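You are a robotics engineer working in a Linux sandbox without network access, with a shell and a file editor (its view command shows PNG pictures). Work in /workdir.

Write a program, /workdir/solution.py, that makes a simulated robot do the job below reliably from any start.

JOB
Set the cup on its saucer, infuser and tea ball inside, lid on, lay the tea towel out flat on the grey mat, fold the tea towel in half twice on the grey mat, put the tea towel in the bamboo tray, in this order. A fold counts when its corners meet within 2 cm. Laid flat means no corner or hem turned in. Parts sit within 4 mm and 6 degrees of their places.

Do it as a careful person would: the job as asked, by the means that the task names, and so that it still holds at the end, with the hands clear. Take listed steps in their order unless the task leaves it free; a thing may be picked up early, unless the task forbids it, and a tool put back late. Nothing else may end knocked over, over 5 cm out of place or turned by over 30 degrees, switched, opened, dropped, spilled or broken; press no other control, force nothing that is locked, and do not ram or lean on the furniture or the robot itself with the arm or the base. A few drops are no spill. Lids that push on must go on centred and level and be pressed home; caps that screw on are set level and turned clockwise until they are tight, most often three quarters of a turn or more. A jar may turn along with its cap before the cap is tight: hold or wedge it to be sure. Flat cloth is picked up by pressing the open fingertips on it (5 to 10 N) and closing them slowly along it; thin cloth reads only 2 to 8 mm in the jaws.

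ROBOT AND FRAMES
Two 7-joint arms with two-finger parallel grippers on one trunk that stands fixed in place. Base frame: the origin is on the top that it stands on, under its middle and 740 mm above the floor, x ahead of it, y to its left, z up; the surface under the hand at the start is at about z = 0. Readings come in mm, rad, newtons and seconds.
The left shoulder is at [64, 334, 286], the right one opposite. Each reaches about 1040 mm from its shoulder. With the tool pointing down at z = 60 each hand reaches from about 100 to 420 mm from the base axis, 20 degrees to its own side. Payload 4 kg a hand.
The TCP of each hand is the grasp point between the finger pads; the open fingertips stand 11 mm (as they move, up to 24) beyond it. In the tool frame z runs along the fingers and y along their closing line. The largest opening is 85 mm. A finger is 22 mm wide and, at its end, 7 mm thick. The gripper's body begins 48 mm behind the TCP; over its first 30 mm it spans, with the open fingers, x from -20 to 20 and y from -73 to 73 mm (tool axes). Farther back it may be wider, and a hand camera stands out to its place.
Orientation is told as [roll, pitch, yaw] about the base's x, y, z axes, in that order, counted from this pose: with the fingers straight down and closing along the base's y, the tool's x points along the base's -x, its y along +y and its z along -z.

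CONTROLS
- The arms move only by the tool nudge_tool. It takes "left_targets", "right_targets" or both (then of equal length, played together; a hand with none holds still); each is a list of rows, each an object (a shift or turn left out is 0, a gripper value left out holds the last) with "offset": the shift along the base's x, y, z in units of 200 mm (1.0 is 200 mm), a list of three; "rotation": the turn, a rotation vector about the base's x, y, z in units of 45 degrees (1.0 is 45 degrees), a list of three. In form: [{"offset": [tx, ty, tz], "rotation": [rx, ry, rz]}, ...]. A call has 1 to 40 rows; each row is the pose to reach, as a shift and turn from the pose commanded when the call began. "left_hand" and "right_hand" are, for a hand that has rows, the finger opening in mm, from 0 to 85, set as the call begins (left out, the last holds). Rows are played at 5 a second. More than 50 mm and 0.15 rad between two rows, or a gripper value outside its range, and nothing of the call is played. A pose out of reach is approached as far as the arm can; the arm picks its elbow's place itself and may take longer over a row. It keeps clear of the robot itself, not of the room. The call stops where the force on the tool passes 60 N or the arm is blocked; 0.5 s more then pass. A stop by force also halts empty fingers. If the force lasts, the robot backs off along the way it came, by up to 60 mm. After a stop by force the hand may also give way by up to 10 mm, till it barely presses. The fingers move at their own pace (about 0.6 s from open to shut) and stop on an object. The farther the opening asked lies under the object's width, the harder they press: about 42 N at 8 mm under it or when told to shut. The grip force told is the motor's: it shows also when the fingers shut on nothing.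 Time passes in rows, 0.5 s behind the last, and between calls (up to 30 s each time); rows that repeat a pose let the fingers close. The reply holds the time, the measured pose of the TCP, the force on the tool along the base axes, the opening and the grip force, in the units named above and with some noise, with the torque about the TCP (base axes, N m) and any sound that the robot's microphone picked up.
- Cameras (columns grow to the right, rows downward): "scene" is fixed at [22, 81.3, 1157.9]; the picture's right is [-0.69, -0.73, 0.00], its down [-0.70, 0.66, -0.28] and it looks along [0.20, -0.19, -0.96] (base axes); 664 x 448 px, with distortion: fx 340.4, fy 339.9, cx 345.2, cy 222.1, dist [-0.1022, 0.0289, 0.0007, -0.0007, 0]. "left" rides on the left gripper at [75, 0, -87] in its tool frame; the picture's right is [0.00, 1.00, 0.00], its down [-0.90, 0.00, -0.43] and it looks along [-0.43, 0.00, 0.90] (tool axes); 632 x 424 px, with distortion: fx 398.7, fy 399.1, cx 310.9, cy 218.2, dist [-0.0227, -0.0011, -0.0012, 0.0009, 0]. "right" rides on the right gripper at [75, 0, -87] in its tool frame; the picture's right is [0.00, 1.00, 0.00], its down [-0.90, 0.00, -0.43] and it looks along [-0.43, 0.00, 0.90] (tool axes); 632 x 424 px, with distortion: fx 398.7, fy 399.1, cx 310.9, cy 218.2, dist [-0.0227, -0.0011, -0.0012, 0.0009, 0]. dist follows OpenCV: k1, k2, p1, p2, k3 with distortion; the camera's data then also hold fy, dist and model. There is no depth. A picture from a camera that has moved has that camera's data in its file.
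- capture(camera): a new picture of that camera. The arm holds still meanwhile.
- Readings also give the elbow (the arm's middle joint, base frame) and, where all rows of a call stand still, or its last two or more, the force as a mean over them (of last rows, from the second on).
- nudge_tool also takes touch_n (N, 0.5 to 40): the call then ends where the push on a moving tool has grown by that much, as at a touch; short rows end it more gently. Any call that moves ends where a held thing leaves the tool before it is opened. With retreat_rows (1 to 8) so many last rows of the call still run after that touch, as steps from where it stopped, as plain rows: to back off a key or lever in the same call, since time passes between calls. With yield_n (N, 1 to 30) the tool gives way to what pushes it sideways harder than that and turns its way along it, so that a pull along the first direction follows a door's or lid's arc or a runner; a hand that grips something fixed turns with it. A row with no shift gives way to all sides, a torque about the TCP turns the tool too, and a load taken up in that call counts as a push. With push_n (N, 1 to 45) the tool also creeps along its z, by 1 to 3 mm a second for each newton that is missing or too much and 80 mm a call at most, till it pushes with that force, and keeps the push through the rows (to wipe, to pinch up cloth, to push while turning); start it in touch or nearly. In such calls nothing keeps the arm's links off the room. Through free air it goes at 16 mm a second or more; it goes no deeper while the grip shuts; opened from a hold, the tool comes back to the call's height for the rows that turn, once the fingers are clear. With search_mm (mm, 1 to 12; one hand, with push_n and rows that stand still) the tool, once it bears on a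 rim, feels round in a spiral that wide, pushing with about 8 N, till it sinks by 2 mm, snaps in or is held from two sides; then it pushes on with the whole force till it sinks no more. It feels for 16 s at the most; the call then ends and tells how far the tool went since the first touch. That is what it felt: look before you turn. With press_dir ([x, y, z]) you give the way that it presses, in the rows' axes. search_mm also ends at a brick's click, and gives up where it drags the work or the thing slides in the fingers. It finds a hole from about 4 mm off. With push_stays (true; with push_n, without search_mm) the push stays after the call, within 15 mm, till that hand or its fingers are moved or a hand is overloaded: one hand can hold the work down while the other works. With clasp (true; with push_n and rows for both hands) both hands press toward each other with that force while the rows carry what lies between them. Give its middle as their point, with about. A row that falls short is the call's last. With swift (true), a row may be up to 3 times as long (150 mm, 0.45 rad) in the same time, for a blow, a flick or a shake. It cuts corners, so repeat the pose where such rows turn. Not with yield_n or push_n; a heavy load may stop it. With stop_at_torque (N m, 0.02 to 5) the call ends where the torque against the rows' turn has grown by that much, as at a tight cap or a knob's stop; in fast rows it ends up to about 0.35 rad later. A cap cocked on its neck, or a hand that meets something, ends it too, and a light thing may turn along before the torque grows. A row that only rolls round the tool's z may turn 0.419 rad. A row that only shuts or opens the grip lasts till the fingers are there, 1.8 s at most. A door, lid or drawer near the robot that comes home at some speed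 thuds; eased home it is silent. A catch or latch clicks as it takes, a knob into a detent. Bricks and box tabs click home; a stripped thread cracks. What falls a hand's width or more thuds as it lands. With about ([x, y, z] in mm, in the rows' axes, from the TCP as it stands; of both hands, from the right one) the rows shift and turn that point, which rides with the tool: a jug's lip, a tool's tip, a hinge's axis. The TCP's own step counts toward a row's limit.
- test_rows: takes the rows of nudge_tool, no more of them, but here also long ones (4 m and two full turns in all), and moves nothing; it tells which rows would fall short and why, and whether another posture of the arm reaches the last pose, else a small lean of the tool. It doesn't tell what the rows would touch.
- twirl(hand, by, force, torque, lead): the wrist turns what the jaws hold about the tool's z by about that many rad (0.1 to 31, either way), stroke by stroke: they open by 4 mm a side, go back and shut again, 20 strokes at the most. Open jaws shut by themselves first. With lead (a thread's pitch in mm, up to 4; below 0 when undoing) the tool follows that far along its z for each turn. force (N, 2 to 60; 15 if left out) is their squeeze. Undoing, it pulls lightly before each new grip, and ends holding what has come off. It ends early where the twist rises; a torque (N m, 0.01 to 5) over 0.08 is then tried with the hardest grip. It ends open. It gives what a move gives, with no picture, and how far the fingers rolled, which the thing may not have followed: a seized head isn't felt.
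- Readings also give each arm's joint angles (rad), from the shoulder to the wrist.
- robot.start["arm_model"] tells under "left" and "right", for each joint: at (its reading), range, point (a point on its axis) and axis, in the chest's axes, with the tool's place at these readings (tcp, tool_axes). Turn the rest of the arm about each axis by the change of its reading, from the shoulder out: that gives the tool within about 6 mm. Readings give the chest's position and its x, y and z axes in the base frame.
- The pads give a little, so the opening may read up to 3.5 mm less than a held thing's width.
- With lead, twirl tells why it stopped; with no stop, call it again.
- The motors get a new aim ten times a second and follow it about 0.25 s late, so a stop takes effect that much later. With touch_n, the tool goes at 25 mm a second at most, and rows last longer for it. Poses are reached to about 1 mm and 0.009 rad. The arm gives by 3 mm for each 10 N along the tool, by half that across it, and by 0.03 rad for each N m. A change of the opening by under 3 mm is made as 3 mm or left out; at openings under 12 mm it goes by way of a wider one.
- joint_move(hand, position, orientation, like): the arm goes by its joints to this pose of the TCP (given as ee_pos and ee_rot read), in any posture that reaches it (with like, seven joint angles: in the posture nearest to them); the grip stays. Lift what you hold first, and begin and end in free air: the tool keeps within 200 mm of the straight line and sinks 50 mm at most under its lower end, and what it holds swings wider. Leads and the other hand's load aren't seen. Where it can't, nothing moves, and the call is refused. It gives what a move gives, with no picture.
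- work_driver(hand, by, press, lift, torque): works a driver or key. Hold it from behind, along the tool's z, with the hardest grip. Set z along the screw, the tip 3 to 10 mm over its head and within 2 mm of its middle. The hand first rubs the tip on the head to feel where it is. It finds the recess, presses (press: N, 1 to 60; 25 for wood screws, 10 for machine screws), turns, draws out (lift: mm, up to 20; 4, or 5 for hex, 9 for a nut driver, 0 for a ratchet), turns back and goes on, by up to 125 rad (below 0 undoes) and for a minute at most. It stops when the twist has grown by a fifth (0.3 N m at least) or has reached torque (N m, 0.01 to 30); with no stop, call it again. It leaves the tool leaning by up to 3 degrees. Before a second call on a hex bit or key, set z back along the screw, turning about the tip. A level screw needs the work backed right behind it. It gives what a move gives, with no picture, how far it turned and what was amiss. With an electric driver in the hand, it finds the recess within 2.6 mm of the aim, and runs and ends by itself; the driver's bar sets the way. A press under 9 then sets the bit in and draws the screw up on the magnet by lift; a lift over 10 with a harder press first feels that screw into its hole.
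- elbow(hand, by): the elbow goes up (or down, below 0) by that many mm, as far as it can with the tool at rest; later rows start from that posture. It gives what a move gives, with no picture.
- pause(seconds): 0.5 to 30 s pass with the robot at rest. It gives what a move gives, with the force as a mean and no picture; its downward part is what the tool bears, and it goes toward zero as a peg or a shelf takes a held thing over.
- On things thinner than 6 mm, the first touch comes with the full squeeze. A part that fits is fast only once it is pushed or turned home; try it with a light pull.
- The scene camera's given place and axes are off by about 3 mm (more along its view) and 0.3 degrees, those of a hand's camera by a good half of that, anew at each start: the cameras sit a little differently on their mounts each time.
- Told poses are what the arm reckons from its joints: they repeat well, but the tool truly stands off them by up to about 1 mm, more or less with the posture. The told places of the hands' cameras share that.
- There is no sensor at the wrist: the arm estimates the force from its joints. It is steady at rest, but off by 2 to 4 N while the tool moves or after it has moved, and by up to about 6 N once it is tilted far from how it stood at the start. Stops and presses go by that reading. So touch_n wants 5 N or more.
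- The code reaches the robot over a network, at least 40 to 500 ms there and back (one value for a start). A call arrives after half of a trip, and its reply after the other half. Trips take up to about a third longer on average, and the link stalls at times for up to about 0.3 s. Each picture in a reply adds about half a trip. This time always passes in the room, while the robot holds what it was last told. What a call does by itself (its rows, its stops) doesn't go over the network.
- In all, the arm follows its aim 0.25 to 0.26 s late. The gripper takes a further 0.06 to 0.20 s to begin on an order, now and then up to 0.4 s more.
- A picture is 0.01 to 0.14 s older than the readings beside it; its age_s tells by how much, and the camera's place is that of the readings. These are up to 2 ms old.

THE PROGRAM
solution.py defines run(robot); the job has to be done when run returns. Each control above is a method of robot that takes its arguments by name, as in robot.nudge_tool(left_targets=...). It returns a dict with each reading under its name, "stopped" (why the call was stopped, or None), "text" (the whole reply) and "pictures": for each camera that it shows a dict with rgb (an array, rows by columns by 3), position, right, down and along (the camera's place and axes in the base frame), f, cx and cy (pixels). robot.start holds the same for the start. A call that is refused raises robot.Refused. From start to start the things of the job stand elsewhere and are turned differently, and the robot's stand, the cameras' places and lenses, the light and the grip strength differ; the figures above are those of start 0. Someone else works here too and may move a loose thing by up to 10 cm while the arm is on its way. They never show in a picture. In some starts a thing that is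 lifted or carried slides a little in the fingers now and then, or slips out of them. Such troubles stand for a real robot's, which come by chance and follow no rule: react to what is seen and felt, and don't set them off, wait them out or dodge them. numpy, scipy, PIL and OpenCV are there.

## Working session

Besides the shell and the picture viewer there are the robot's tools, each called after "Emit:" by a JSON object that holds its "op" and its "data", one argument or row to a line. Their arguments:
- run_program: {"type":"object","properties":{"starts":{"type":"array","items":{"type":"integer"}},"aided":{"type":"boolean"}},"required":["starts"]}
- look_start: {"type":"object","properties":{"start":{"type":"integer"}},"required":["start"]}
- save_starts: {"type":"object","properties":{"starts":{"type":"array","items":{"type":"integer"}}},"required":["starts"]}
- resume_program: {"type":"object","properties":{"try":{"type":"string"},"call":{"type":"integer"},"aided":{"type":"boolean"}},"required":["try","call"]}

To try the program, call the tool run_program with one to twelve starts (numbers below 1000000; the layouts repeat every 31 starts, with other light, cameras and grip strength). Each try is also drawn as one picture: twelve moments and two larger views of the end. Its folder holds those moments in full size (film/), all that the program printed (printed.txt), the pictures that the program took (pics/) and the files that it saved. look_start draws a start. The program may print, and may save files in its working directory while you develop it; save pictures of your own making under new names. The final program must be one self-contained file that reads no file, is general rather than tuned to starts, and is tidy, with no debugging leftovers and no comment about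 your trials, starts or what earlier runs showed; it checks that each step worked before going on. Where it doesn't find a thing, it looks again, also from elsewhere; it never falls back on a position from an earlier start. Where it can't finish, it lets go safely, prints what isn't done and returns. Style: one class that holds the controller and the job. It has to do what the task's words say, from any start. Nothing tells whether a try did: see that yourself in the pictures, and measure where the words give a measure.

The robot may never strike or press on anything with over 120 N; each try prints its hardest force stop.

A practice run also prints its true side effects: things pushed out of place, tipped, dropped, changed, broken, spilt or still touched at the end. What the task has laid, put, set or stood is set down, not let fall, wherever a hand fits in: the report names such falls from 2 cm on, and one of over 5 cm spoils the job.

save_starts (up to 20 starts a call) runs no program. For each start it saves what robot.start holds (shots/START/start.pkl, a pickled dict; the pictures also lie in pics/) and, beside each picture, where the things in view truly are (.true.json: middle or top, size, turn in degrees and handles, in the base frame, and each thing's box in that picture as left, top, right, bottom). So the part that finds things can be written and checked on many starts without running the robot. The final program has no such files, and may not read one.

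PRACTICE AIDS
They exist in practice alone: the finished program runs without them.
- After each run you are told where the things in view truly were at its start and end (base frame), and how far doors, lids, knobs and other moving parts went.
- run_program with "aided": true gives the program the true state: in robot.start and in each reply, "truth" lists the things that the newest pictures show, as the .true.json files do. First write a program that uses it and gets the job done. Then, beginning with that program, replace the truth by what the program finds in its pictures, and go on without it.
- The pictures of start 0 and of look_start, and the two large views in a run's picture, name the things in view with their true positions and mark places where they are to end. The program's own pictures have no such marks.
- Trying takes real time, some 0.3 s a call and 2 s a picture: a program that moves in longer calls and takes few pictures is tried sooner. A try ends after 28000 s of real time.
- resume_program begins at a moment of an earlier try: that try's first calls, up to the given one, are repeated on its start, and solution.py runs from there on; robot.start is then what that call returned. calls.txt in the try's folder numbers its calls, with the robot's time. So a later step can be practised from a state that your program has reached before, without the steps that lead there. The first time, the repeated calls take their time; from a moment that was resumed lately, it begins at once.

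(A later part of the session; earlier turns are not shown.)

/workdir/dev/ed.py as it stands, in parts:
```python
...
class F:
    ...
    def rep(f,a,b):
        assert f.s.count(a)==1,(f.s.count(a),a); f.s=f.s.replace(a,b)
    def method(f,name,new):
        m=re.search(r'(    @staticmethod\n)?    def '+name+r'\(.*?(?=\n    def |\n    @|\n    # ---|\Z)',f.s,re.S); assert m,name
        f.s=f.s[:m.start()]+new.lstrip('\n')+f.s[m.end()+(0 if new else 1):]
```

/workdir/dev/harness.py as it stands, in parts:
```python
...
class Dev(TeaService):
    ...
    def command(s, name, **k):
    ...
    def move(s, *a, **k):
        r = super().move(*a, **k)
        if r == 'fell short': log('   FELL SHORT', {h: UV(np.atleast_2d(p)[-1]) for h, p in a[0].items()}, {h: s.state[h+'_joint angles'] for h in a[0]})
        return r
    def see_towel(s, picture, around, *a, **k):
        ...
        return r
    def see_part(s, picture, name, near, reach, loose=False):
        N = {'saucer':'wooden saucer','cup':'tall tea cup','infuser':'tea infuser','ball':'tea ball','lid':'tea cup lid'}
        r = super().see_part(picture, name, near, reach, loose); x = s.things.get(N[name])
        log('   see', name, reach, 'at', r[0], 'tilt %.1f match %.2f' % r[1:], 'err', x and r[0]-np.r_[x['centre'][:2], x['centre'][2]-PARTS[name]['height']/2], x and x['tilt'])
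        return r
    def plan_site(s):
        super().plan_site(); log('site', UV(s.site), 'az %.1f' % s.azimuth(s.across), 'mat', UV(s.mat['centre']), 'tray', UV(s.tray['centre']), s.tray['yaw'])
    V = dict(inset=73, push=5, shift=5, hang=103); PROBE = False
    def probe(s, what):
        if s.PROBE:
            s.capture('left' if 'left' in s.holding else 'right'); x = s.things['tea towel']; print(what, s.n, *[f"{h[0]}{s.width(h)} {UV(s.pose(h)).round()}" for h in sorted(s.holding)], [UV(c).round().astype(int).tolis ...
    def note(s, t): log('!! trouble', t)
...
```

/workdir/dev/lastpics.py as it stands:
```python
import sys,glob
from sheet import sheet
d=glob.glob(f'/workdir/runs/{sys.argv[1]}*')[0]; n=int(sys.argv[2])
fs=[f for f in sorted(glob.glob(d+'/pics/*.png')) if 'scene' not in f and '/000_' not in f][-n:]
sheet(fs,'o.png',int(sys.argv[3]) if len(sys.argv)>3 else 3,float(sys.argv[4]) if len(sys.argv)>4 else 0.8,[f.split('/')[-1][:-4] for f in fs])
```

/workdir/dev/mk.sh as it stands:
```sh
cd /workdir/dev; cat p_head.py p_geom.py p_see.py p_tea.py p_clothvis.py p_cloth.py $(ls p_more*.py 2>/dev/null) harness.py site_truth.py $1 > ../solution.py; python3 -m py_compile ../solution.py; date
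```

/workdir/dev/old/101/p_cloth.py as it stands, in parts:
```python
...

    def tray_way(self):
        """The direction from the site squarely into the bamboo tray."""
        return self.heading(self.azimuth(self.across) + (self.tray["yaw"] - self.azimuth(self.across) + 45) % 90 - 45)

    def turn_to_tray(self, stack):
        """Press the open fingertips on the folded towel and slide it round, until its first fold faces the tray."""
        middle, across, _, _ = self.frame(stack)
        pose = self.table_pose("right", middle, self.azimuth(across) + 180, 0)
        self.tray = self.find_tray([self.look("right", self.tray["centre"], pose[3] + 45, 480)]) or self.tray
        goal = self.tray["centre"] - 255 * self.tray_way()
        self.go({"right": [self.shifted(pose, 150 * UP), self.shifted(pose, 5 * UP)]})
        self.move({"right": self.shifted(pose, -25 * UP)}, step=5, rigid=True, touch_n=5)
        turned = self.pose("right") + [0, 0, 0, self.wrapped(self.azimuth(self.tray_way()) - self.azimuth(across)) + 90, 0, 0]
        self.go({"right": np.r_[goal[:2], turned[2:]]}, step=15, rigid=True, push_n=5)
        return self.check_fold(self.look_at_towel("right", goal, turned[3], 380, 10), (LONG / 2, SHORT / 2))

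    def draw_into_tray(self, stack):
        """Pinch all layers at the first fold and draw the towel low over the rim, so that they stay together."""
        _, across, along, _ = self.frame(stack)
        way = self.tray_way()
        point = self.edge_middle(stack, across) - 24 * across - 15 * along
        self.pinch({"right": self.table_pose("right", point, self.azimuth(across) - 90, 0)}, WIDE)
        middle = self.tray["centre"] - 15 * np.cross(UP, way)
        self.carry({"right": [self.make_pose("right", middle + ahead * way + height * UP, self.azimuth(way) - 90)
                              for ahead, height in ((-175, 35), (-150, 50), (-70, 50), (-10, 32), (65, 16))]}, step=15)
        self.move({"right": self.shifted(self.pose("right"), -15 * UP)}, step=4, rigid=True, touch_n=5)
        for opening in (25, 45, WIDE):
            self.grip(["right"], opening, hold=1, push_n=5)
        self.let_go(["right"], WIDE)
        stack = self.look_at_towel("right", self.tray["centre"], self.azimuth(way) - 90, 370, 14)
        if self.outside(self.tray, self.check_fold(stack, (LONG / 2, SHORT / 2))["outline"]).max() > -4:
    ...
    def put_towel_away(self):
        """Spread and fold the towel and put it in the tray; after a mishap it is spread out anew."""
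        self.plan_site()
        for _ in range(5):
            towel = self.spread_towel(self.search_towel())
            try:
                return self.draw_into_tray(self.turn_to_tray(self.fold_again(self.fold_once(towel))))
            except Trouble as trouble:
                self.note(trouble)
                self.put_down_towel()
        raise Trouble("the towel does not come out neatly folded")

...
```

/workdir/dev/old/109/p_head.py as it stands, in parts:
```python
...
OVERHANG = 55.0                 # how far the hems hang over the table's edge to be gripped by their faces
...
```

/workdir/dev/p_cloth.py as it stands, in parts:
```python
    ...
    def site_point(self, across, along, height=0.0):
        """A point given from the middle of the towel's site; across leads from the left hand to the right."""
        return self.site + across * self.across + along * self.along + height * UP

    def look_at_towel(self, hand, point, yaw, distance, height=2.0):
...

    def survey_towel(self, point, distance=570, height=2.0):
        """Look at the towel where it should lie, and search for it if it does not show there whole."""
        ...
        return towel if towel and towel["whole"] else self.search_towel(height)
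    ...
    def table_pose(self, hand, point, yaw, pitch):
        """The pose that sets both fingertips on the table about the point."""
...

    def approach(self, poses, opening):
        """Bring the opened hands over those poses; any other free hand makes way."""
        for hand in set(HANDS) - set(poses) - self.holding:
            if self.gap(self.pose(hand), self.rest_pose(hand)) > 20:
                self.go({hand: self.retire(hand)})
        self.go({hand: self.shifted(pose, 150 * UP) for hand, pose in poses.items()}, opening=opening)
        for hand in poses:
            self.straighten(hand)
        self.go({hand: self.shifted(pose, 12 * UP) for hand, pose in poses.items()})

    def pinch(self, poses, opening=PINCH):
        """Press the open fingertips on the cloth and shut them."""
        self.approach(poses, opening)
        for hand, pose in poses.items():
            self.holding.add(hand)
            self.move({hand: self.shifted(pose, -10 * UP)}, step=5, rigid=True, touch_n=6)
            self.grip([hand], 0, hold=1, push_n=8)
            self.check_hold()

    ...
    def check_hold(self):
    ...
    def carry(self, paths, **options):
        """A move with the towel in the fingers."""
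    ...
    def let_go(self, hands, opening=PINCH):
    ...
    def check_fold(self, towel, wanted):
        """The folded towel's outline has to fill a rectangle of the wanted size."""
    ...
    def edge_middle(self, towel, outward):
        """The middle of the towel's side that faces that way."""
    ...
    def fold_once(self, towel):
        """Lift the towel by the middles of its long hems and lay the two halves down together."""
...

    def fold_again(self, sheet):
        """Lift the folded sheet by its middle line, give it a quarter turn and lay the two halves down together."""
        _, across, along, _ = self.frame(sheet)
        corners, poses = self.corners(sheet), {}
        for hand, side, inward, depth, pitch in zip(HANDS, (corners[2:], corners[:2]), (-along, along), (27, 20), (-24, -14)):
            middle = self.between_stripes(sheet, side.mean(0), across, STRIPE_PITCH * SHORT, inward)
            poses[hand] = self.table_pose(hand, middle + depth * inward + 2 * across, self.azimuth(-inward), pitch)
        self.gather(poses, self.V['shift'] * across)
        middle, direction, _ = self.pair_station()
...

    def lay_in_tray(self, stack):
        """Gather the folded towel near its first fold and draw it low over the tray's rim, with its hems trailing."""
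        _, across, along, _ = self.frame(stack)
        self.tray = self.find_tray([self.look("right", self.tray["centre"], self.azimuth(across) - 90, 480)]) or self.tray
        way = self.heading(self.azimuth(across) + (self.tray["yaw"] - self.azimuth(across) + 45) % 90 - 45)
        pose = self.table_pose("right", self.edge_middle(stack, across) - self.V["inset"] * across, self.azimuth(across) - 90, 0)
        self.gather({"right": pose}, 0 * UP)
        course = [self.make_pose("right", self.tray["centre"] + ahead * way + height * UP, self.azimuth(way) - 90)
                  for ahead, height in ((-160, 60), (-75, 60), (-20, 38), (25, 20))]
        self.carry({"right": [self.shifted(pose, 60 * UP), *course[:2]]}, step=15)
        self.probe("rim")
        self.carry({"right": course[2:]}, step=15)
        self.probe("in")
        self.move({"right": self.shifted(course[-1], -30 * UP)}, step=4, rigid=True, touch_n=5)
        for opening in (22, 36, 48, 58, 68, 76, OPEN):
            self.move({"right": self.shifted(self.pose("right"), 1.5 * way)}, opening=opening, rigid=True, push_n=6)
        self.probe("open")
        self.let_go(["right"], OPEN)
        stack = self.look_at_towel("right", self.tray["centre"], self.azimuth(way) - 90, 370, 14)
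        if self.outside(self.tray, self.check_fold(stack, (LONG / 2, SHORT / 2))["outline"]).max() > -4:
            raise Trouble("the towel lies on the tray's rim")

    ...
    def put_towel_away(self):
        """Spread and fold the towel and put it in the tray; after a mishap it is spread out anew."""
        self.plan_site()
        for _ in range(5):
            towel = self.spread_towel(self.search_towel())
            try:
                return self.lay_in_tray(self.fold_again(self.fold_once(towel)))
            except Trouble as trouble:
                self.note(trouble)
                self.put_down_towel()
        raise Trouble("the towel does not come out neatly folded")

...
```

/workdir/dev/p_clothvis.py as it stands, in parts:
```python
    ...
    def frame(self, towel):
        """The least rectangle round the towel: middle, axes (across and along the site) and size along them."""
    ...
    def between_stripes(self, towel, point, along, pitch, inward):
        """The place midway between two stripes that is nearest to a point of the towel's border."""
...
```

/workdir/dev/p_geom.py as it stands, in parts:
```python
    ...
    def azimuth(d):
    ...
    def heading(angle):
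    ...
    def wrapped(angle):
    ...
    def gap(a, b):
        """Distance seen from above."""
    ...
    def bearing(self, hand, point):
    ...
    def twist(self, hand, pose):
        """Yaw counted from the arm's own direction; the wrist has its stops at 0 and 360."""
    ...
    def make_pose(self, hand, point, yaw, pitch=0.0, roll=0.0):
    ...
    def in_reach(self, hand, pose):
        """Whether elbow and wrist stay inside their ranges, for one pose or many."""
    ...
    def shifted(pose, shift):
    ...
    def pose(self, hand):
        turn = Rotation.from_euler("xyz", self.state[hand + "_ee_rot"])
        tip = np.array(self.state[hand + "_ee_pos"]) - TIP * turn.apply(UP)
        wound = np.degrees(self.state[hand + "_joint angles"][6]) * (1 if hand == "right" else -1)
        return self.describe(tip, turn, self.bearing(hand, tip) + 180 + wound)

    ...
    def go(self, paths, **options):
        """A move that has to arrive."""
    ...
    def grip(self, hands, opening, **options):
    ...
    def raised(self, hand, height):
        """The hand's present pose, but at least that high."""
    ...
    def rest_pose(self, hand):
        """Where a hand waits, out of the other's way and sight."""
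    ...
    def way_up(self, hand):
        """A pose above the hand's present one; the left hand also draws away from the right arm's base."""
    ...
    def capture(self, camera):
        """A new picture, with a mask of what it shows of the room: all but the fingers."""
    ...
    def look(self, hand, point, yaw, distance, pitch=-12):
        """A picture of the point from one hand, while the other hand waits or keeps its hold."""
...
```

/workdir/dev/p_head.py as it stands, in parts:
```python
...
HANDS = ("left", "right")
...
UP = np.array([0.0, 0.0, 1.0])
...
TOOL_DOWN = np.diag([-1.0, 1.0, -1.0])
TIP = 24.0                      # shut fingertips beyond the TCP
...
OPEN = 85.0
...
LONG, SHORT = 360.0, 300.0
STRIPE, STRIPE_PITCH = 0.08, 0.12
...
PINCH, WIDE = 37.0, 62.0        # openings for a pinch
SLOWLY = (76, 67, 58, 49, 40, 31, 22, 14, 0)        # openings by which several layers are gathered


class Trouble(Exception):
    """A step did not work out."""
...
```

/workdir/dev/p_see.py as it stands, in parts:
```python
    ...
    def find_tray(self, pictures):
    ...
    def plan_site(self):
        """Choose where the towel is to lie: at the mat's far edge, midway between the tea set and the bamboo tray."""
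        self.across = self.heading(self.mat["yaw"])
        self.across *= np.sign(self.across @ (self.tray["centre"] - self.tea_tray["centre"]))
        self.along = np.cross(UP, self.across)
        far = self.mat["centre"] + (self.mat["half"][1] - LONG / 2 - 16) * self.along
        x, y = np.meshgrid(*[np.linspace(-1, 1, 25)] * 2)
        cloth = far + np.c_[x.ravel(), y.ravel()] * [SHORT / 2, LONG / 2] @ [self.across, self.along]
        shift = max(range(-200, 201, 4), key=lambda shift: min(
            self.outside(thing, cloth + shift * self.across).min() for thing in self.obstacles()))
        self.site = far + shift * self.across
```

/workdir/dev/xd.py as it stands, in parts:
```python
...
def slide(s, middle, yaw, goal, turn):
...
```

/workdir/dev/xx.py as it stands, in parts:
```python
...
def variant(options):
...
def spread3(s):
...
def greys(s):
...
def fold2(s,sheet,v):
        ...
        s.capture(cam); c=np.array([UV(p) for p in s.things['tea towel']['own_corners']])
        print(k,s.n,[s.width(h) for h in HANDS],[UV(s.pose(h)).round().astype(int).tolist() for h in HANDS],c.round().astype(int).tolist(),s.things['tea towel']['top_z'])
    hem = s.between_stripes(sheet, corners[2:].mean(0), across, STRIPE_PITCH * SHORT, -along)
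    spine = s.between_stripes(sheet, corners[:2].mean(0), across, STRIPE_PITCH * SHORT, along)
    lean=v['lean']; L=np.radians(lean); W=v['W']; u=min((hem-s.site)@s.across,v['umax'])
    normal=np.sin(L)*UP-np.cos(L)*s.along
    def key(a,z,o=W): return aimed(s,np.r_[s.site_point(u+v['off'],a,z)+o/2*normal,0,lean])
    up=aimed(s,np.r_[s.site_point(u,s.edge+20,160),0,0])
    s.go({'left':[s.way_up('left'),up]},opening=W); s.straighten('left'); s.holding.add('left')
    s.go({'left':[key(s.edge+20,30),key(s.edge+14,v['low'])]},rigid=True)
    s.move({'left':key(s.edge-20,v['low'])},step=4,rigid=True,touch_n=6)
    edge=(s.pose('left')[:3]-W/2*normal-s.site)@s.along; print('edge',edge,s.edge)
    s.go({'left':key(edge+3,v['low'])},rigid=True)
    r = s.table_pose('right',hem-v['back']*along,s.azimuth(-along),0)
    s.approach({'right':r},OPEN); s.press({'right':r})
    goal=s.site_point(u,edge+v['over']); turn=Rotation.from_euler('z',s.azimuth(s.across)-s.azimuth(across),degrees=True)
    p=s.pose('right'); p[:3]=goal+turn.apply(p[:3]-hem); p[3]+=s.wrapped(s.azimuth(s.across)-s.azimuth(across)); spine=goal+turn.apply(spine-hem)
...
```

```bash
cd /workdir/dev; mkdir -p old/129; cp p_*.py harness.py old/129/; cat ed.py; cat > e1.py <<'EOF'
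from ed import F
with F('p_head.py') as f:
    f.rep("SLOWLY = (76, 67, 58, 49, 40, 31, 22, 14, 0)        # openings by which several layers are gathered\n",
          "SIDE_LEAN = 58.0                # of the hand that takes a hem from the side\nOVERHANG = 18.0                 # of that hem over the table's edge\n")
with F('p_geom.py') as f:
    f.rep('''        wound = np.degrees(self.state[hand + "_joint angles"][6]) * (1 if hand == "right" else -1)
''','''        wound = np.degrees(sum(self.state[hand + "_joint angles"][4::2])) * (1 if hand == "right" else -1)
''')
    f.method('straighten','''    def take_posture(self, hand, pose, wrist=1.35):
        """Go to a pose by the joints: the elbow above the line from shoulder to wrist, the wrist bent about so."""
        axes, mirror = self.axes(pose), 1 if hand == "right" else -1
        like = [mirror * np.radians(self.bearing(hand, pose)), 0.45, 0.0, 1.35, 0.0, wrist,
                mirror * np.radians(self.twist(hand, pose) - 180)]
        self.command("joint_move", hand=hand, position=(pose[:3] - TIP * axes[:, 2]).tolist(),
                     orientation=Rotation.from_matrix(axes @ TOOL_DOWN).as_euler("xyz").tolist(), like=like)

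    def straighten(self, hand):
        """Bring a wandering elbow back up."""
        if abs(self.state[hand + "_joint angles"][2]) > 0.7:
            try:
                self.take_posture(hand, self.pose(hand))
            except self.robot.Refused:
                self.command("elbow", hand=hand, by=200)
''')
with F('p_cloth.py') as f:
    f.method('gather','')
    f.method('press','''    def slide(self, pose, shift, turn):
        """Press the right hand's open fingertips on the folded towel, and push it over the mat."""
        self.approach({"right": pose}, OPEN)
        self.move({"right": self.shifted(pose, -25 * UP)}, step=5, rigid=True, touch_n=5)
        self.grip(["right"], OPEN, hold=1, push_n=9)
        self.go({"right": self.pose("right") + np.r_[shift[:2], 0, turn, 0, 0]}, step=13, rigid=True, push_n=9)
''')
    f.method('fold_again','''    def side_pose(self, point, swing, lean=SIDE_LEAN, opening=0.0):
        """The left hand's pose with one finger above the other and the lower fingertip at the point.

        The fingers point from the table's far edge toward the robot, unless they are swung from there.
        """
        inward = self.azimuth(-self.along)
        upward = np.sin(np.radians(lean)) * UP + np.cos(np.radians(lean)) * self.heading(inward + swing)
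        yaw = self.make_pose("left", self.site, inward)[3] + swing - 90
        return np.r_[point + opening / 2 * upward, yaw, 0.0, lean]

    def wait_under_edge(self, across):
        """Feel for the table's far edge with the left hand's lower finger, and keep it there, below the top.

        Returns that place; it is as near to the given one along the edge as the arm reaches.
        """
        while not self.in_reach("left", self.side_pose(self.site_point(across, self.edge + 20, -20), 0, opening=PINCH)):
            across -= 5
        self.go({"left": self.way_up("left")}, opening=PINCH)
        self.take_posture("left", self.side_pose(self.site_point(0, 170, 170), 90, 45), -0.8)
        self.holding.add("left")
        self.go({"left": [self.side_pose(self.site_point(across, self.edge + beyond, height), swing, opening=PINCH)
                          for beyond, height, swing in ((20, 130, 45), (20, 40, 0), (12, -20, 0))]}, rigid=True)
        if not self.move({"left": self.shifted(self.pose("left"), -32 * self.along)}, step=4, rigid=True, touch_n=6):
            raise Trouble("the table's edge is not to be felt")
        self.go({"left": self.shifted(self.pose("left"), 3 * self.along)}, rigid=True)
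        reach = (self.pose("left")[:3] - self.site) @ self.along + PINCH / 2 * np.cos(np.radians(SIDE_LEAN))
        return self.site_point(across, reach - 3)

    def take_middle_line(self, sheet):
        """Take both layers of the once-folded towel at each end of its middle line.

        At the fold a pinch does that. The two short hems are pushed out over the table's edge, and the left
        hand takes them from the side. It holds a little off the middle, since one half will go round its finger.
        """
        _, across, along, _ = self.frame(sheet)
        corners, off = self.corners(sheet), self.V["off"]
        hems, fold = (self.between_stripes(sheet, side.mean(0), across, STRIPE_PITCH * SHORT, inward)
                      for side, inward in ((corners[2:], -along), (corners[:2], along)))
        edge = self.wait_under_edge((hems - self.site) @ self.across + off)
        goal, back = edge + OVERHANG * self.along - off * self.across, 75
        self.slide(self.table_pose("right", hems - back * along, self.azimuth(-along), 0),
                   goal - back * self.along - (hems - back * along), self.wrapped(self.azimuth(self.along) - self.azimuth(along)))
        self.go({"left": self.side_pose(edge + 3 * self.along + 2 * UP, 0, opening=PINCH)}, step=6, rigid=True)
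        self.move({"left": self.side_pose(edge + 8 * UP, 0)}, step=5, opening=0, hold=1, rigid=True)
        self.go({"right": self.raised("right", 25)}, rigid=True)
        self.check_hold()
        self.probe("clamped")
        point = goal - (self.gap(hems, fold) + 6 - 12) * self.along + self.V["roff"] * self.across
        self.pinch({"right": self.table_pose("right", point, self.azimuth(-self.along), -10)}, height=30)
        self.probe("pinched")

    def leave_side(self):
        """Draw the left hand, which lies on its side, out of the cloth and set it upright."""
        pose = self.pose("left")
        self.grip(["left"], self.V["open"])
        self.holding.discard("left")
        swing, back = self.wrapped(pose[3] + 90 - self.azimuth(-self.along)), -self.heading(pose[3] + 90)
        self.move({"left": [self.side_pose(pose[:3] + 26 * back + 6 * UP, swing, 44),
                            self.side_pose(pose[:3] + 26 * back + 60 * UP, swing, 38),
                            self.side_pose(self.site_point(0, 170, 170), 90, 45)]}, step=15, rigid=True)
        self.take_posture("left", self.rest_pose("left"))

    def fold_again(self, sheet):
        """Lift the folded sheet by its middle line, give it a quarter turn and lay the two halves down together."""
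        self.take_middle_line(sheet)
        left, right = self.pose("left"), self.pose("right")
        span, V = self.gap(left, right) + V_["pull"], self.V

        def course(*keys):
            """Each key holds the place between the hands, their swing, and the left's lean and the right's roll."""
            paths = {hand: [] for hand in HANDS}
            for place, swing, lean, roll, ahead, low in keys:
                line, trail = self.heading(self.azimuth(-self.along) + swing), self.heading(self.azimuth(self.across) + swing)
                paths["left"].append(self.side_pose(place - span / 2 * line + V["off"] * trail, swing, lean))
                paths["right"].append(np.r_[place + span / 2 * line + (V["roff"] + ahead) * trail - low * UP, right[3] + swing, -10, roll])
            return paths

        room = -self.outside(self.tray, self.site_point(0, 60))
        across = min(30, -room - LONG / 4 - 18)
        above = (left[:3] + right[:3]) / 2 * [1, 1, 0] - 40 * self.along + 150 * UP
        outside = self.site_point(30, self.edge + 40, 155)
        self.carry(course(*[(above + share * (outside - above), 90 * share, V["lean"], 0, 0, 10) for share in np.linspace(0, 1, 7)],
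                          (self.site_point(30, self.edge + 40, V["hang"]), 90, V["lean"], 0, 0, V["low"])), step=25, hold=2, rigid=True)
        self.probe("hang")
        self.carry(course((self.site_point(across, self.edge - 60, V["hang"] - 27), 90, V["lean"], 10, 0, V["low"]),
                          (self.site_point(across, self.edge - 165, 26), 90, 55, V["roll"], 6, 10),
                          (self.site_point(across, self.edge - 205, 12), 90, 52, V["roll"], 10, 4)), step=20, rigid=True)
        self.probe("laid")
        self.let_go(["right"], 22)
        self.leave_side()
        return self.check_fold(self.survey_towel(self.site_point(across, 85), 400, 10), (LONG / 2, SHORT / 2))
'''.replace('V_[','self.V['))
    f.method('lay_in_tray','''    def tray_way(self):
        """The direction across the site, square to the tray's rim."""
        return self.heading(self.azimuth(self.across) + (self.tray["yaw"] - self.azimuth(self.across) + 45) % 90 - 45)

    def turn_to_tray(self, stack):
        """Slide the folded towel round, until it lies before the tray with its last fold toward it."""
        middle, across, _, _ = self.frame(stack)
        self.tray = self.find_tray([self.look("right", self.tray["centre"], self.azimuth(across) - 135, 480)]) or self.tray
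        way = self.tray_way()
        goal = self.tray["centre"] - 255 * way
        self.slide(self.table_pose("right", middle, self.azimuth(across) + 180, 0), goal - middle,
                   self.wrapped(self.azimuth(way) - self.azimuth(across)) + 90)
        return self.check_fold(self.look_at_towel("right", goal, self.azimuth(way) - 90, 380, 10), (SHORT / 2, LONG / 2))

    def draw_into_tray(self, stack):
        """Pinch the middle of the last fold and draw the towel over the rim, so low that its layers stay together."""
        across, way, V = self.frame(stack)[1], self.tray_way(), self.V
        point = self.edge_middle(stack, across) - V["inset"] * across
        self.pinch({"right": self.table_pose("right", point, self.azimuth(across) + 180, 0)}, V["W"])
        self.probe("nipped")
        self.carry({"right": [self.make_pose("right", self.tray["centre"] + ahead * way + height * UP, self.azimuth(way) + 180)
                              for ahead, height in ((-175, 0.7 * V["z"]), (-140, V["z"]), (-60, V["z"]), (0, 40), (50, 14), (70, 12))]}, step=15)
        self.probe("in")
        self.move({"right": self.shifted(self.pose("right"), -15 * UP)}, step=4, rigid=True, touch_n=5)
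        self.grip(["right"], V["W"] + 10, hold=2, push_n=4)
        self.let_go(["right"], V["W"] + 10)
        stack = self.look_at_towel("right", self.tray["centre"], self.azimuth(way) - 90, 370, 14)
        if self.outside(self.tray, self.check_fold(stack, (SHORT / 2, LONG / 2))["outline"]).max() > -4:
            raise Trouble("the towel lies on the tray's rim")
''')
    f.rep('return self.lay_in_tray(self.fold_again(self.fold_once(towel)))','return self.draw_into_tray(self.turn_to_tray(self.fold_again(self.fold_once(towel))))')
    f.rep('def approach(self, poses, opening):','def approach(self, poses, opening, height=150):')
    f.rep('''        self.go({hand: self.shifted(pose, 150 * UP) for hand, pose in poses.items()}, opening=opening)
        for hand in poses:
            self.straighten(hand)
''','''        self.go({hand: self.shifted(pose, height * UP) for hand, pose in poses.items()}, opening=opening)
        for hand in poses if height > 100 else ():
            self.straighten(hand)
''')
    f.rep('def pinch(self, poses, opening=PINCH):','def pinch(self, poses, opening=PINCH, height=150):')
    f.rep('''        self.approach(poses, opening)
        for hand, pose in poses.items():''','''        self.approach(poses, opening, height)
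        for hand, pose in poses.items():''')
with F('p_see.py') as f:
    f.rep('''        self.site = far + shift * self.across
''','''        self.site = far + shift * self.across
        self.edge = LONG / 2 + 16 + 20
''')
with F('harness.py') as f:
    f.rep("V = dict(inset=73, push=5, shift=5, hang=103)","V = dict(off=14, roff=0, open=16, pull=0, lean=60, hang=106, low=10, roll=25, inset=7, W=46, z=80)")
EOF
python3 e1.py; cat > xk.py <<'EOF'
def experiment(s):
    greys(s); s.PROBE=True
    s.V=dict(s.V,**variant([dict()]))
    t=s.see_towel(s.capture('left'),s.site_point(0,85),6)
    for f in (s.fold_again,s.turn_to_tray,s.draw_into_tray):
        t=f(t); print(f.__name__,s.n,spread3(s),t and s.frame(t)[3],s.things['tea towel']['top_z'])
EOF
cat xlib2.py xk.py > xx.py; bash mk.sh xx.py
```

```text
import re
class F:
    def __init__(f,n): f.n=n; f.s=open(n).read()
    def __enter__(f): return f
    def __exit__(f,t,*a):
        if t is None: open(f.n,'w').write(f.s)
    def rep(f,a,b):
        assert f.s.count(a)==1,(f.s.count(a),a); f.s=f.s.replace(a,b)
    def method(f,name,new):
        m=re.search(r'(    @staticmethod\n)?    def '+name+r'\(.*?(?=\n    def |\n    @|\n    # ---|\Z)',f.s,re.S); assert m,name
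        f.s=f.s[:m.start()]+new.lstrip('\n')+f.s[m.end()+(0 if new else 1):]
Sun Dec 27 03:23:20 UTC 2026
```

Emit:
{"op": "resume_program", "data": {
  "try": "061_start1",
  "call": 71,
  "aided": true
}}

```text
start 1: the program ran to its end; ended at 294 s after 56 calls; force stops 0; side effects: none; picture: runs/130_start1/film.png
truly, at the start (base frame, mm): wooden saucer middle [117.0, -133.0, 8.0], turned -60.0 degrees; tall tea cup middle [160.0, 39.0, 39.0], turned 42.0 degrees; tea infuser middle [99.0, 108.0, 29.0], turned 42.0 degrees; tea ball middle [170.0, 171.0, 16.0], turned 42.0 degrees; tea cup lid middle [231.0, 103.0, 19.0], turned 42.0 degrees; tea towel middle [531.0, -667.0, 18.0], its own corners [[549.0, -780.0, 1.0], [497.0, -696.0, 3.0], [507.0, -511.0, 1.0], [498.0, -713.0, 6.0]], 20% lying open; grey mat top [300.0, -223.0, 0.0], turned 135.0 degrees; towel basket top [629.0, -344.0, 4.0], turned 134.0 degrees; bamboo tray middle [629.0, -344.0, 14.0], turned 134.0 degrees
truly, at the end (base frame, mm): wooden saucer middle [117.0, -133.0, 8.0], turned -60.0 degrees; tall tea cup middle [160.0, 39.0, 39.0], turned 42.0 degrees; tea infuser middle [99.0, 108.0, 29.0], turned 42.0 degrees; tea ball middle [170.0, 171.0, 16.0], turned 42.0 degrees; tea cup lid middle [231.0, 103.0, 19.0], turned 42.0 degrees; tea towel middle [629.0, -348.0, 15.0], its own corners [[555.0, -318.0, 5.0], [539.0, -403.0, 10.0], [534.0, -397.0, 5.0], [544.0, -346.0, 5.0]], 20% lying open; grey mat top [300.0, -223.0, 0.0], turned 135.0 degrees; towel basket top [629.0, -344.0, 4.0], turned 134.0 degrees; bamboo tray middle [629.0, -344.0, 14.0], turned 134.0 degrees; black tray middle [164.0, 103.0, 7.0], turned 132.0 degrees
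variant {}
clamped 15 l2.4 [409. 341.  14.] [[255, 362, -1], [539, 355, -11], [544, 354, -11], [256, 356, -10]]
pinched 20 l2.4 [409. 341.  14.] r3.2 [395. 192.   2.] [[252, 353, 1], [542, 349, 1], [547, 347, 0], [255, 352, -2]]
hang 22 l2.4 [351. 399. 106.] r3.2 [500. 384.  92.] [[317, 384, -12], [315, 434, 8], [314, 404, -2], [332, 412, -19]]
laid 24 l2.4 [352. 154.  12.] r3.5 [501. 151.   8.] [[315, 252, 2], [321, 267, 17], [319, 262, 16], [332, 257, 15]]
fold_again 32 ('spread 18 3d 22', [[309, 255, 2], [317, 270, 17], [314, 266, 15], [327, 259, 15]]) [180.1 150.4] 22.0
turn_to_tray 42 ('spread 17 3d 21', [[373, 121, 2], [360, 129, 17], [363, 126, 14], [371, 138, 15]]) [151.1 182.2] 21.0
nipped 47 r6.1 [507. 211.   6.] [[390, 124, 2], [380, 129, 15], [379, 127, 14], [385, 141, 14]]
in 49 r5.1 [758. 198.  10.] [[617, 168, 5], [663, 97, 9], [653, 98, 5], [626, 141, 5]]
EXC ~~~~~~~~~~^^^^^^^^^^^^^^^^^^^^^^^^^^^^^^
  File "solution.py", line 1426, in check_fold
    return super().check_fold(t, w)
           ~~~~~~~~~~~~~~~~~~^^^^^^
  File "solution.py", line 1179, in check_fold
    raise Trouble("the fold came out crooked")
<run_path>.Trouble: the fold came out crooked
```

```bash
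cd /workdir/dev; cut -c1-260 ../runs/130_start1/log.txt; python3 lastpics.py 130_start1 12 4 0.7
```

```text
site [396.4 128.4   0. ]
#1 cap left [[249, 287, 2], [543, 286, 2], [547, 283, 1], [250, 286, 1]] 0.51 10.0
   seen 1 whole True area 0.485 [([544, 111], 0.51), ([548, 286], 0.8), ([248, 288], 0.76), ([249, 110], 0.43)]
#2 t=177.6  L[377.1 213.9 339.4] tw186 [-20.   0.] w36.8 F[-1 -1 -2]
#3 t=182.7 joint_move L[396.3 298.3 169.7] tw268 [-0. 45.] w36.8 F[-1 -2 -1] [0.459, 0.466, -0.34, 2.11, -0.428, -0.22, -1.03]
#4 t=186.6  L[407.5 347.4  -4. ] tw173 [-0. 58.] w36.8 F[0 0 1]
#5 t=188.9  L[408.2 333.3  -4. ] tw175 [-0. 58.] w37.1 F[0 0 1] stopped in row 7 (left hand): the force on the tool changed by as much as was asked; the c
#6 t=190.7  L[407.9 335.7  -3.9] tw174 [-0. 58.] w36.8 F[ 0 -2  1]
#7 t=193.7  R[392.8 213.6 149.7] tw196 [-0.  0.] w85.1 F[ 2 -2  0] E[416. -48. 656.]
#8 t=195.2  R[394.  213.5  12.1] tw196 [0. 0.] w85.1 F[-1 -1  1] E[446.  35. 598.]
#9 t=197.4  R[393.7 213.3 -11. ] tw196 [-0. -0.] w85.1 F[-1 -1  1] E[448.  49. 586.] stopped in row 7 (right hand): the force on the tool changed by as much as was asked; the 
#10 t=198.7  R[394.1 213.5 -11.5] tw196 [-0. -0.] w85.6 F[-2 -2  9] E[448.  49. 586.]
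#11 t=200.7  R[394.4 285.5 -11.7] tw194 [-0. -0.] w86.1 F[-2 -3  9] E[448.  82. 556.]
#12 t=202.3  L[405.8 337.3  12.6] tw175 [ 0. 58.] w35.5 F[  4   1 -11]
#13 t=203.7  L[408.8 340.5  13.7] tw174 [ 0. 57.] w2.4 F[ 0 -1 -1]
#14 t=204.8  R[393.9 285.9  20.4] tw194 [-0. -0.] w85.1 F[-1  2 -2] E[446.  65. 574.]
#15 cap left [[255, 362, -1], [539, 355, -11], [544, 354, -11], [256, 356, -10]] 0.51 24.0
#16 t=206.8  R[393.4 189.5  32. ] tw197 [-10.   0.] w37.6 F[ 1  0 -1] E[424. -13. 638.]
#17 t=207.9  R[392.6 189.6  13.4] tw197 [-10.  -0.] w37.6 F[1 0 0] E[426.   4. 627.]
#18 t=209.7  R[393.3 190.5   1.2] tw197 [-10.  -0.] w37.6 F[-1  0  1] E[423.  18. 620.] stopped in row 5 (right hand): the force on the tool changed by as much as was asked; the 
#19 t=212.2  R[394.7 192.1   2.5] tw197 [-10.   0.] w3.2 F[ 1 -1  8] E[419.  18. 622.]
#20 cap left [[252, 353, 1], [542, 349, 1], [547, 347, 0], [255, 352, -2]] 0.48 24.0
#21 t=218.1  L[351.3 399.3 105.7] tw257 [ 0. 60.] w2.4 F[ 1 -2  0] R[500.1 384.   91.7] tw291 [-10.  -0.] w3.2 F[ 0  0 -1] E[553.  74. 461.]
#22 cap left [[317, 384, -12], [315, 434, 8], [314, 404, -2], [332, 412, -19]] 0.11 115.0
#23 t=222.6  L[352.2 154.4  12.4] tw283 [-0. 52.] w2.4 F[ 1 -2 -2] R[500.7 150.8   8.5] tw304 [-10.  25.] w3.5 F[2 1 1] E[ 621. -205.  527.]
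#24 cap left [[315, 252, 2], [321, 267, 17], [319, 262, 16], [332, 257, 15]] 0.25 33.0
#25 t=224.4  R[500.8 151.2   7.7] tw304 [-10.  25.] w22.4 F[2 1 3] E[ 621. -204.  527.]
#26 t=225.6  R[510.8 124.8  61.1] tw307 [-10.  25.] w22.4 F[ 2  1 -2] E[ 605. -274.  534.]
#27 t=227.1  L[352.3 154.6  13.2] tw282 [-0. 52.] w15.2 F[ 1 -2  0]
#28 t=231.8  L[395.7 298.5 169. ] tw268 [ 0. 45.] w15.7 F[ 0 -4  0]
#29 t=239.0 joint_move L[144.7 463.7 240.1] tw180 [-0.  0.] w15.7 F[ 0 -2  0] [0.002, 0.244, -0.335, 1.738, 0.086, 1.168, -0.08]
#30 t=240.4  L[145.  463.5 239.8] tw180 [-0.  0.] w15.7 F[ 0 -2  0] R[510.9 125.6 160.9] tw307 [-10.  25.] w22.4 F[ 1  0 -2] E[ 569. -313.  562.]
#31 t=245.6  L[405.6 213.1 270. ] tw186 [-20.  -0.] w85.1 F[-1  0 -1] R[724.9 -32.2 299.4] tw180 [ 0. -0.] w85.1 F[-1  0  0] E[ 467. -209.  661.]
#32 cap left [[309, 255, 2], [317, 270, 17], [314, 266, 15], [327, 259, 15]] 0.26 22.0
   seen 2 whole True area 0.239 [([310, 273], 0.86), ([315, 122], 0.43)]
   fold size [180.1 150.4] fill 0.952 at [403.  201.6   0. ] az -42.3
   TRUE fold_again spread 22 [[-8, 1, -2, 10], [7, -8, -3, 4], [2, 17, 15, 15]] 0.26 22.0
#33 t=249.4  L[145.2 462.4 239.6] tw180 [-0.  0.] w85.1 F[-1 -1  0] R[708.5 223.  348.8] tw184 [-12.   0.] w85.1 F[-1  1  0] E[501. -96. 629.]
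#34 cap right [[309, 255, 2], [317, 270, 17], [314, 266, 15], [327, 259, 15]] 0.26 22.0
#35 t=253.7  R[403.5 202.6 150.2] tw111 [-0.  0.] w85.1 F[0 1 0] E[410. -57. 661.]
#36 t=255.2  R[402.  201.6  11.9] tw111 [ 0. -0.] w85.1 F[ 0 -1 -1] E[441.  28. 605.]
#37 t=257.4  R[403.2 202.2  -8.9] tw111 [-0. -0.] w85.1 F[-2  0  1] E[437.  45. 595.] stopped in row 7 (right hand): the force on the tool changed by as much as was asked; the 
#38 t=258.7  R[403.2 202.9  -9.7] tw111 [-0. -0.] w85.6 F[-3  0  8] E[436.  46. 595.]
#39 t=261.9  R[434.3 211.3  -9.7] tw200 [-1. -0.] w85.6 F[-1  3 10] E[525.  15. 555.]
#40 t=264.3  L[144.4 463.5 239.9] tw180 [0. 0.] w85.1 F[-1 -2  0] R[434.8 208.5 155.4] tw200 [-0. -0.] w85.1 F[ 0  1 -1] E[491. -69. 626.]
#41 t=266.6  L[144.5 463.4 240. ] tw180 [0. 0.] w85.1 F[-1 -2  0] R[434.4 221.3 250.2] tw200 [-12.  -0.] w85.1 F[-2  1 -1] E[ 450. -148.  667.]
#42 cap right [[373, 121, 2], [360, 129, 17], [363, 126, 14], [371, 138, 15]] 0.26 21.0
   seen 3 whole True area 0.242 [([510, 117], 0.4), ([359, 125], 0.86)]
   fold size [151.1 182.2] fill 0.949 at [438.3 211.2   0. ] az -47.3
   TRUE turn_to_tray spread 21 [[6, -7, -3, 4], [7, -1, 3, -10], [2, 17, 14, 15]] 0.26 21.0
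#43 t=270.6  R[506.4 208.3 149.3] tw118 [-0.  0.] w46.4 F[ 2  1 -1] E[459. -59. 641.]
#44 t=272.2  R[505.2 208.7  11.7] tw118 [-0.  0.] w46.4 F[ 1 -1  0] E[497.   6. 585.]
#45 t=274.0  R[506.4 209.4   3.9] tw118 [-0. -0.] w46.4 F[ 1 -1  2] E[498.  10. 582.] stopped in row 5 (right hand): the force on the tool changed by as much as was asked; the 
#46 t=276.7  R[506.8 211.4   5.6] tw117 [ 0. -1.] w6.1 F[2 0 8] E[499.   8. 582.]
#47 cap right [[390, 124, 2], [380, 129, 15], [379, 127, 14], [385, 141, 14]] 0.22 30.0
#48 t=282.9  R[758.5 197.7  10.2] tw140 [-0.  0.] w5.1 F[-2  3  4] E[606. -32. 492.]
#49 cap right [[617, 168, 5], [663, 97, 9], [653, 98, 5], [626, 141, 5]] 0.18 40.0
#50 t=284.9  R[760.2 197.4  10.4] tw140 [-0.  1.] w5.1 F[0 2 2] E[606. -30. 492.] stopped in row 3 (right hand): the force on the tool changed by as much as was asked; the 
#51 t=286.7  R[758.6 197.3   5.6] tw140 [-0.  1.] w56.3 F[0 1 1] E[607. -30. 491.]
#52 t=287.7  R[758.7 197.3   5.8] tw140 [-0.  1.] w56.3 F[0 1 1] E[607. -30. 491.]
#53 t=289.0  R[758.5 197.7  66.8] tw140 [-0.  0.] w56.3 F[0 0 0] E[591. -37. 520.]
#54 t=290.2  L[144.6 463.3 239.9] tw180 [0. 0.] w85.1 F[-1 -2  0] R[757.8 197.3 159.5] tw140 [-0.  0.] w56.3 F[ 0  1 -1] E[571. -47. 549.]
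#55 t=293.5  L[144.6 463.3 239.9] tw180 [0. 0.] w85.1 F[-1 -2  0] R[690.2 213.6 240.1] tw225 [-12.   0.] w85.1 F[ 0 -1  0] E[ 559. -144.  593.]
#56 cap right [[617, 168, 5], [666, 96, 10], [658, 97, 5], [629, 140, 5]] 0.2 41.0
   seen 4 whole True area 0.172 []
   fold size [156.5 163.7] fill 0.725 at [697.2 194.    0. ] az -25.9
   TRUE draw_into_tray spread 87 [[-10, 13, 5, -8], [-48, 35, 32, -18], [5, 10, 5, 5]] 0.2 41.0
Traceback (most recent call last):
  File "solution.py", line 1460, in run
    try: experiment(s)
         ~~~~~~~~~~^^^
  File "solution.py", line 1483, in experiment
    t=f(t); print(f.__name__,s.n,spread3(s),t and s.frame(t)[3],s.things['tea towel']['top_z'])
  File "solution.py", line 1330, in draw_into_tray
    if self.outside(self.tray, self.check_fold(stack, (SHORT / 2, LONG / 2))["outline"]).max() > -4:
                               ~~~~~~~~~~~~~~~^^^^^^^^^^^^^^^^^^^^^^^^^^^^^^
  File "solution.py", line 1426, in check_fold
    return super().check_fold(t, w)
           ~~~~~~~~~~~~~~~~~~^^^^^^
  File "solution.py", line 1179, in check_fold
    raise Trouble("the fold came out crooked")
<run_path>.Trouble: the fold came out crooked

real 473
```

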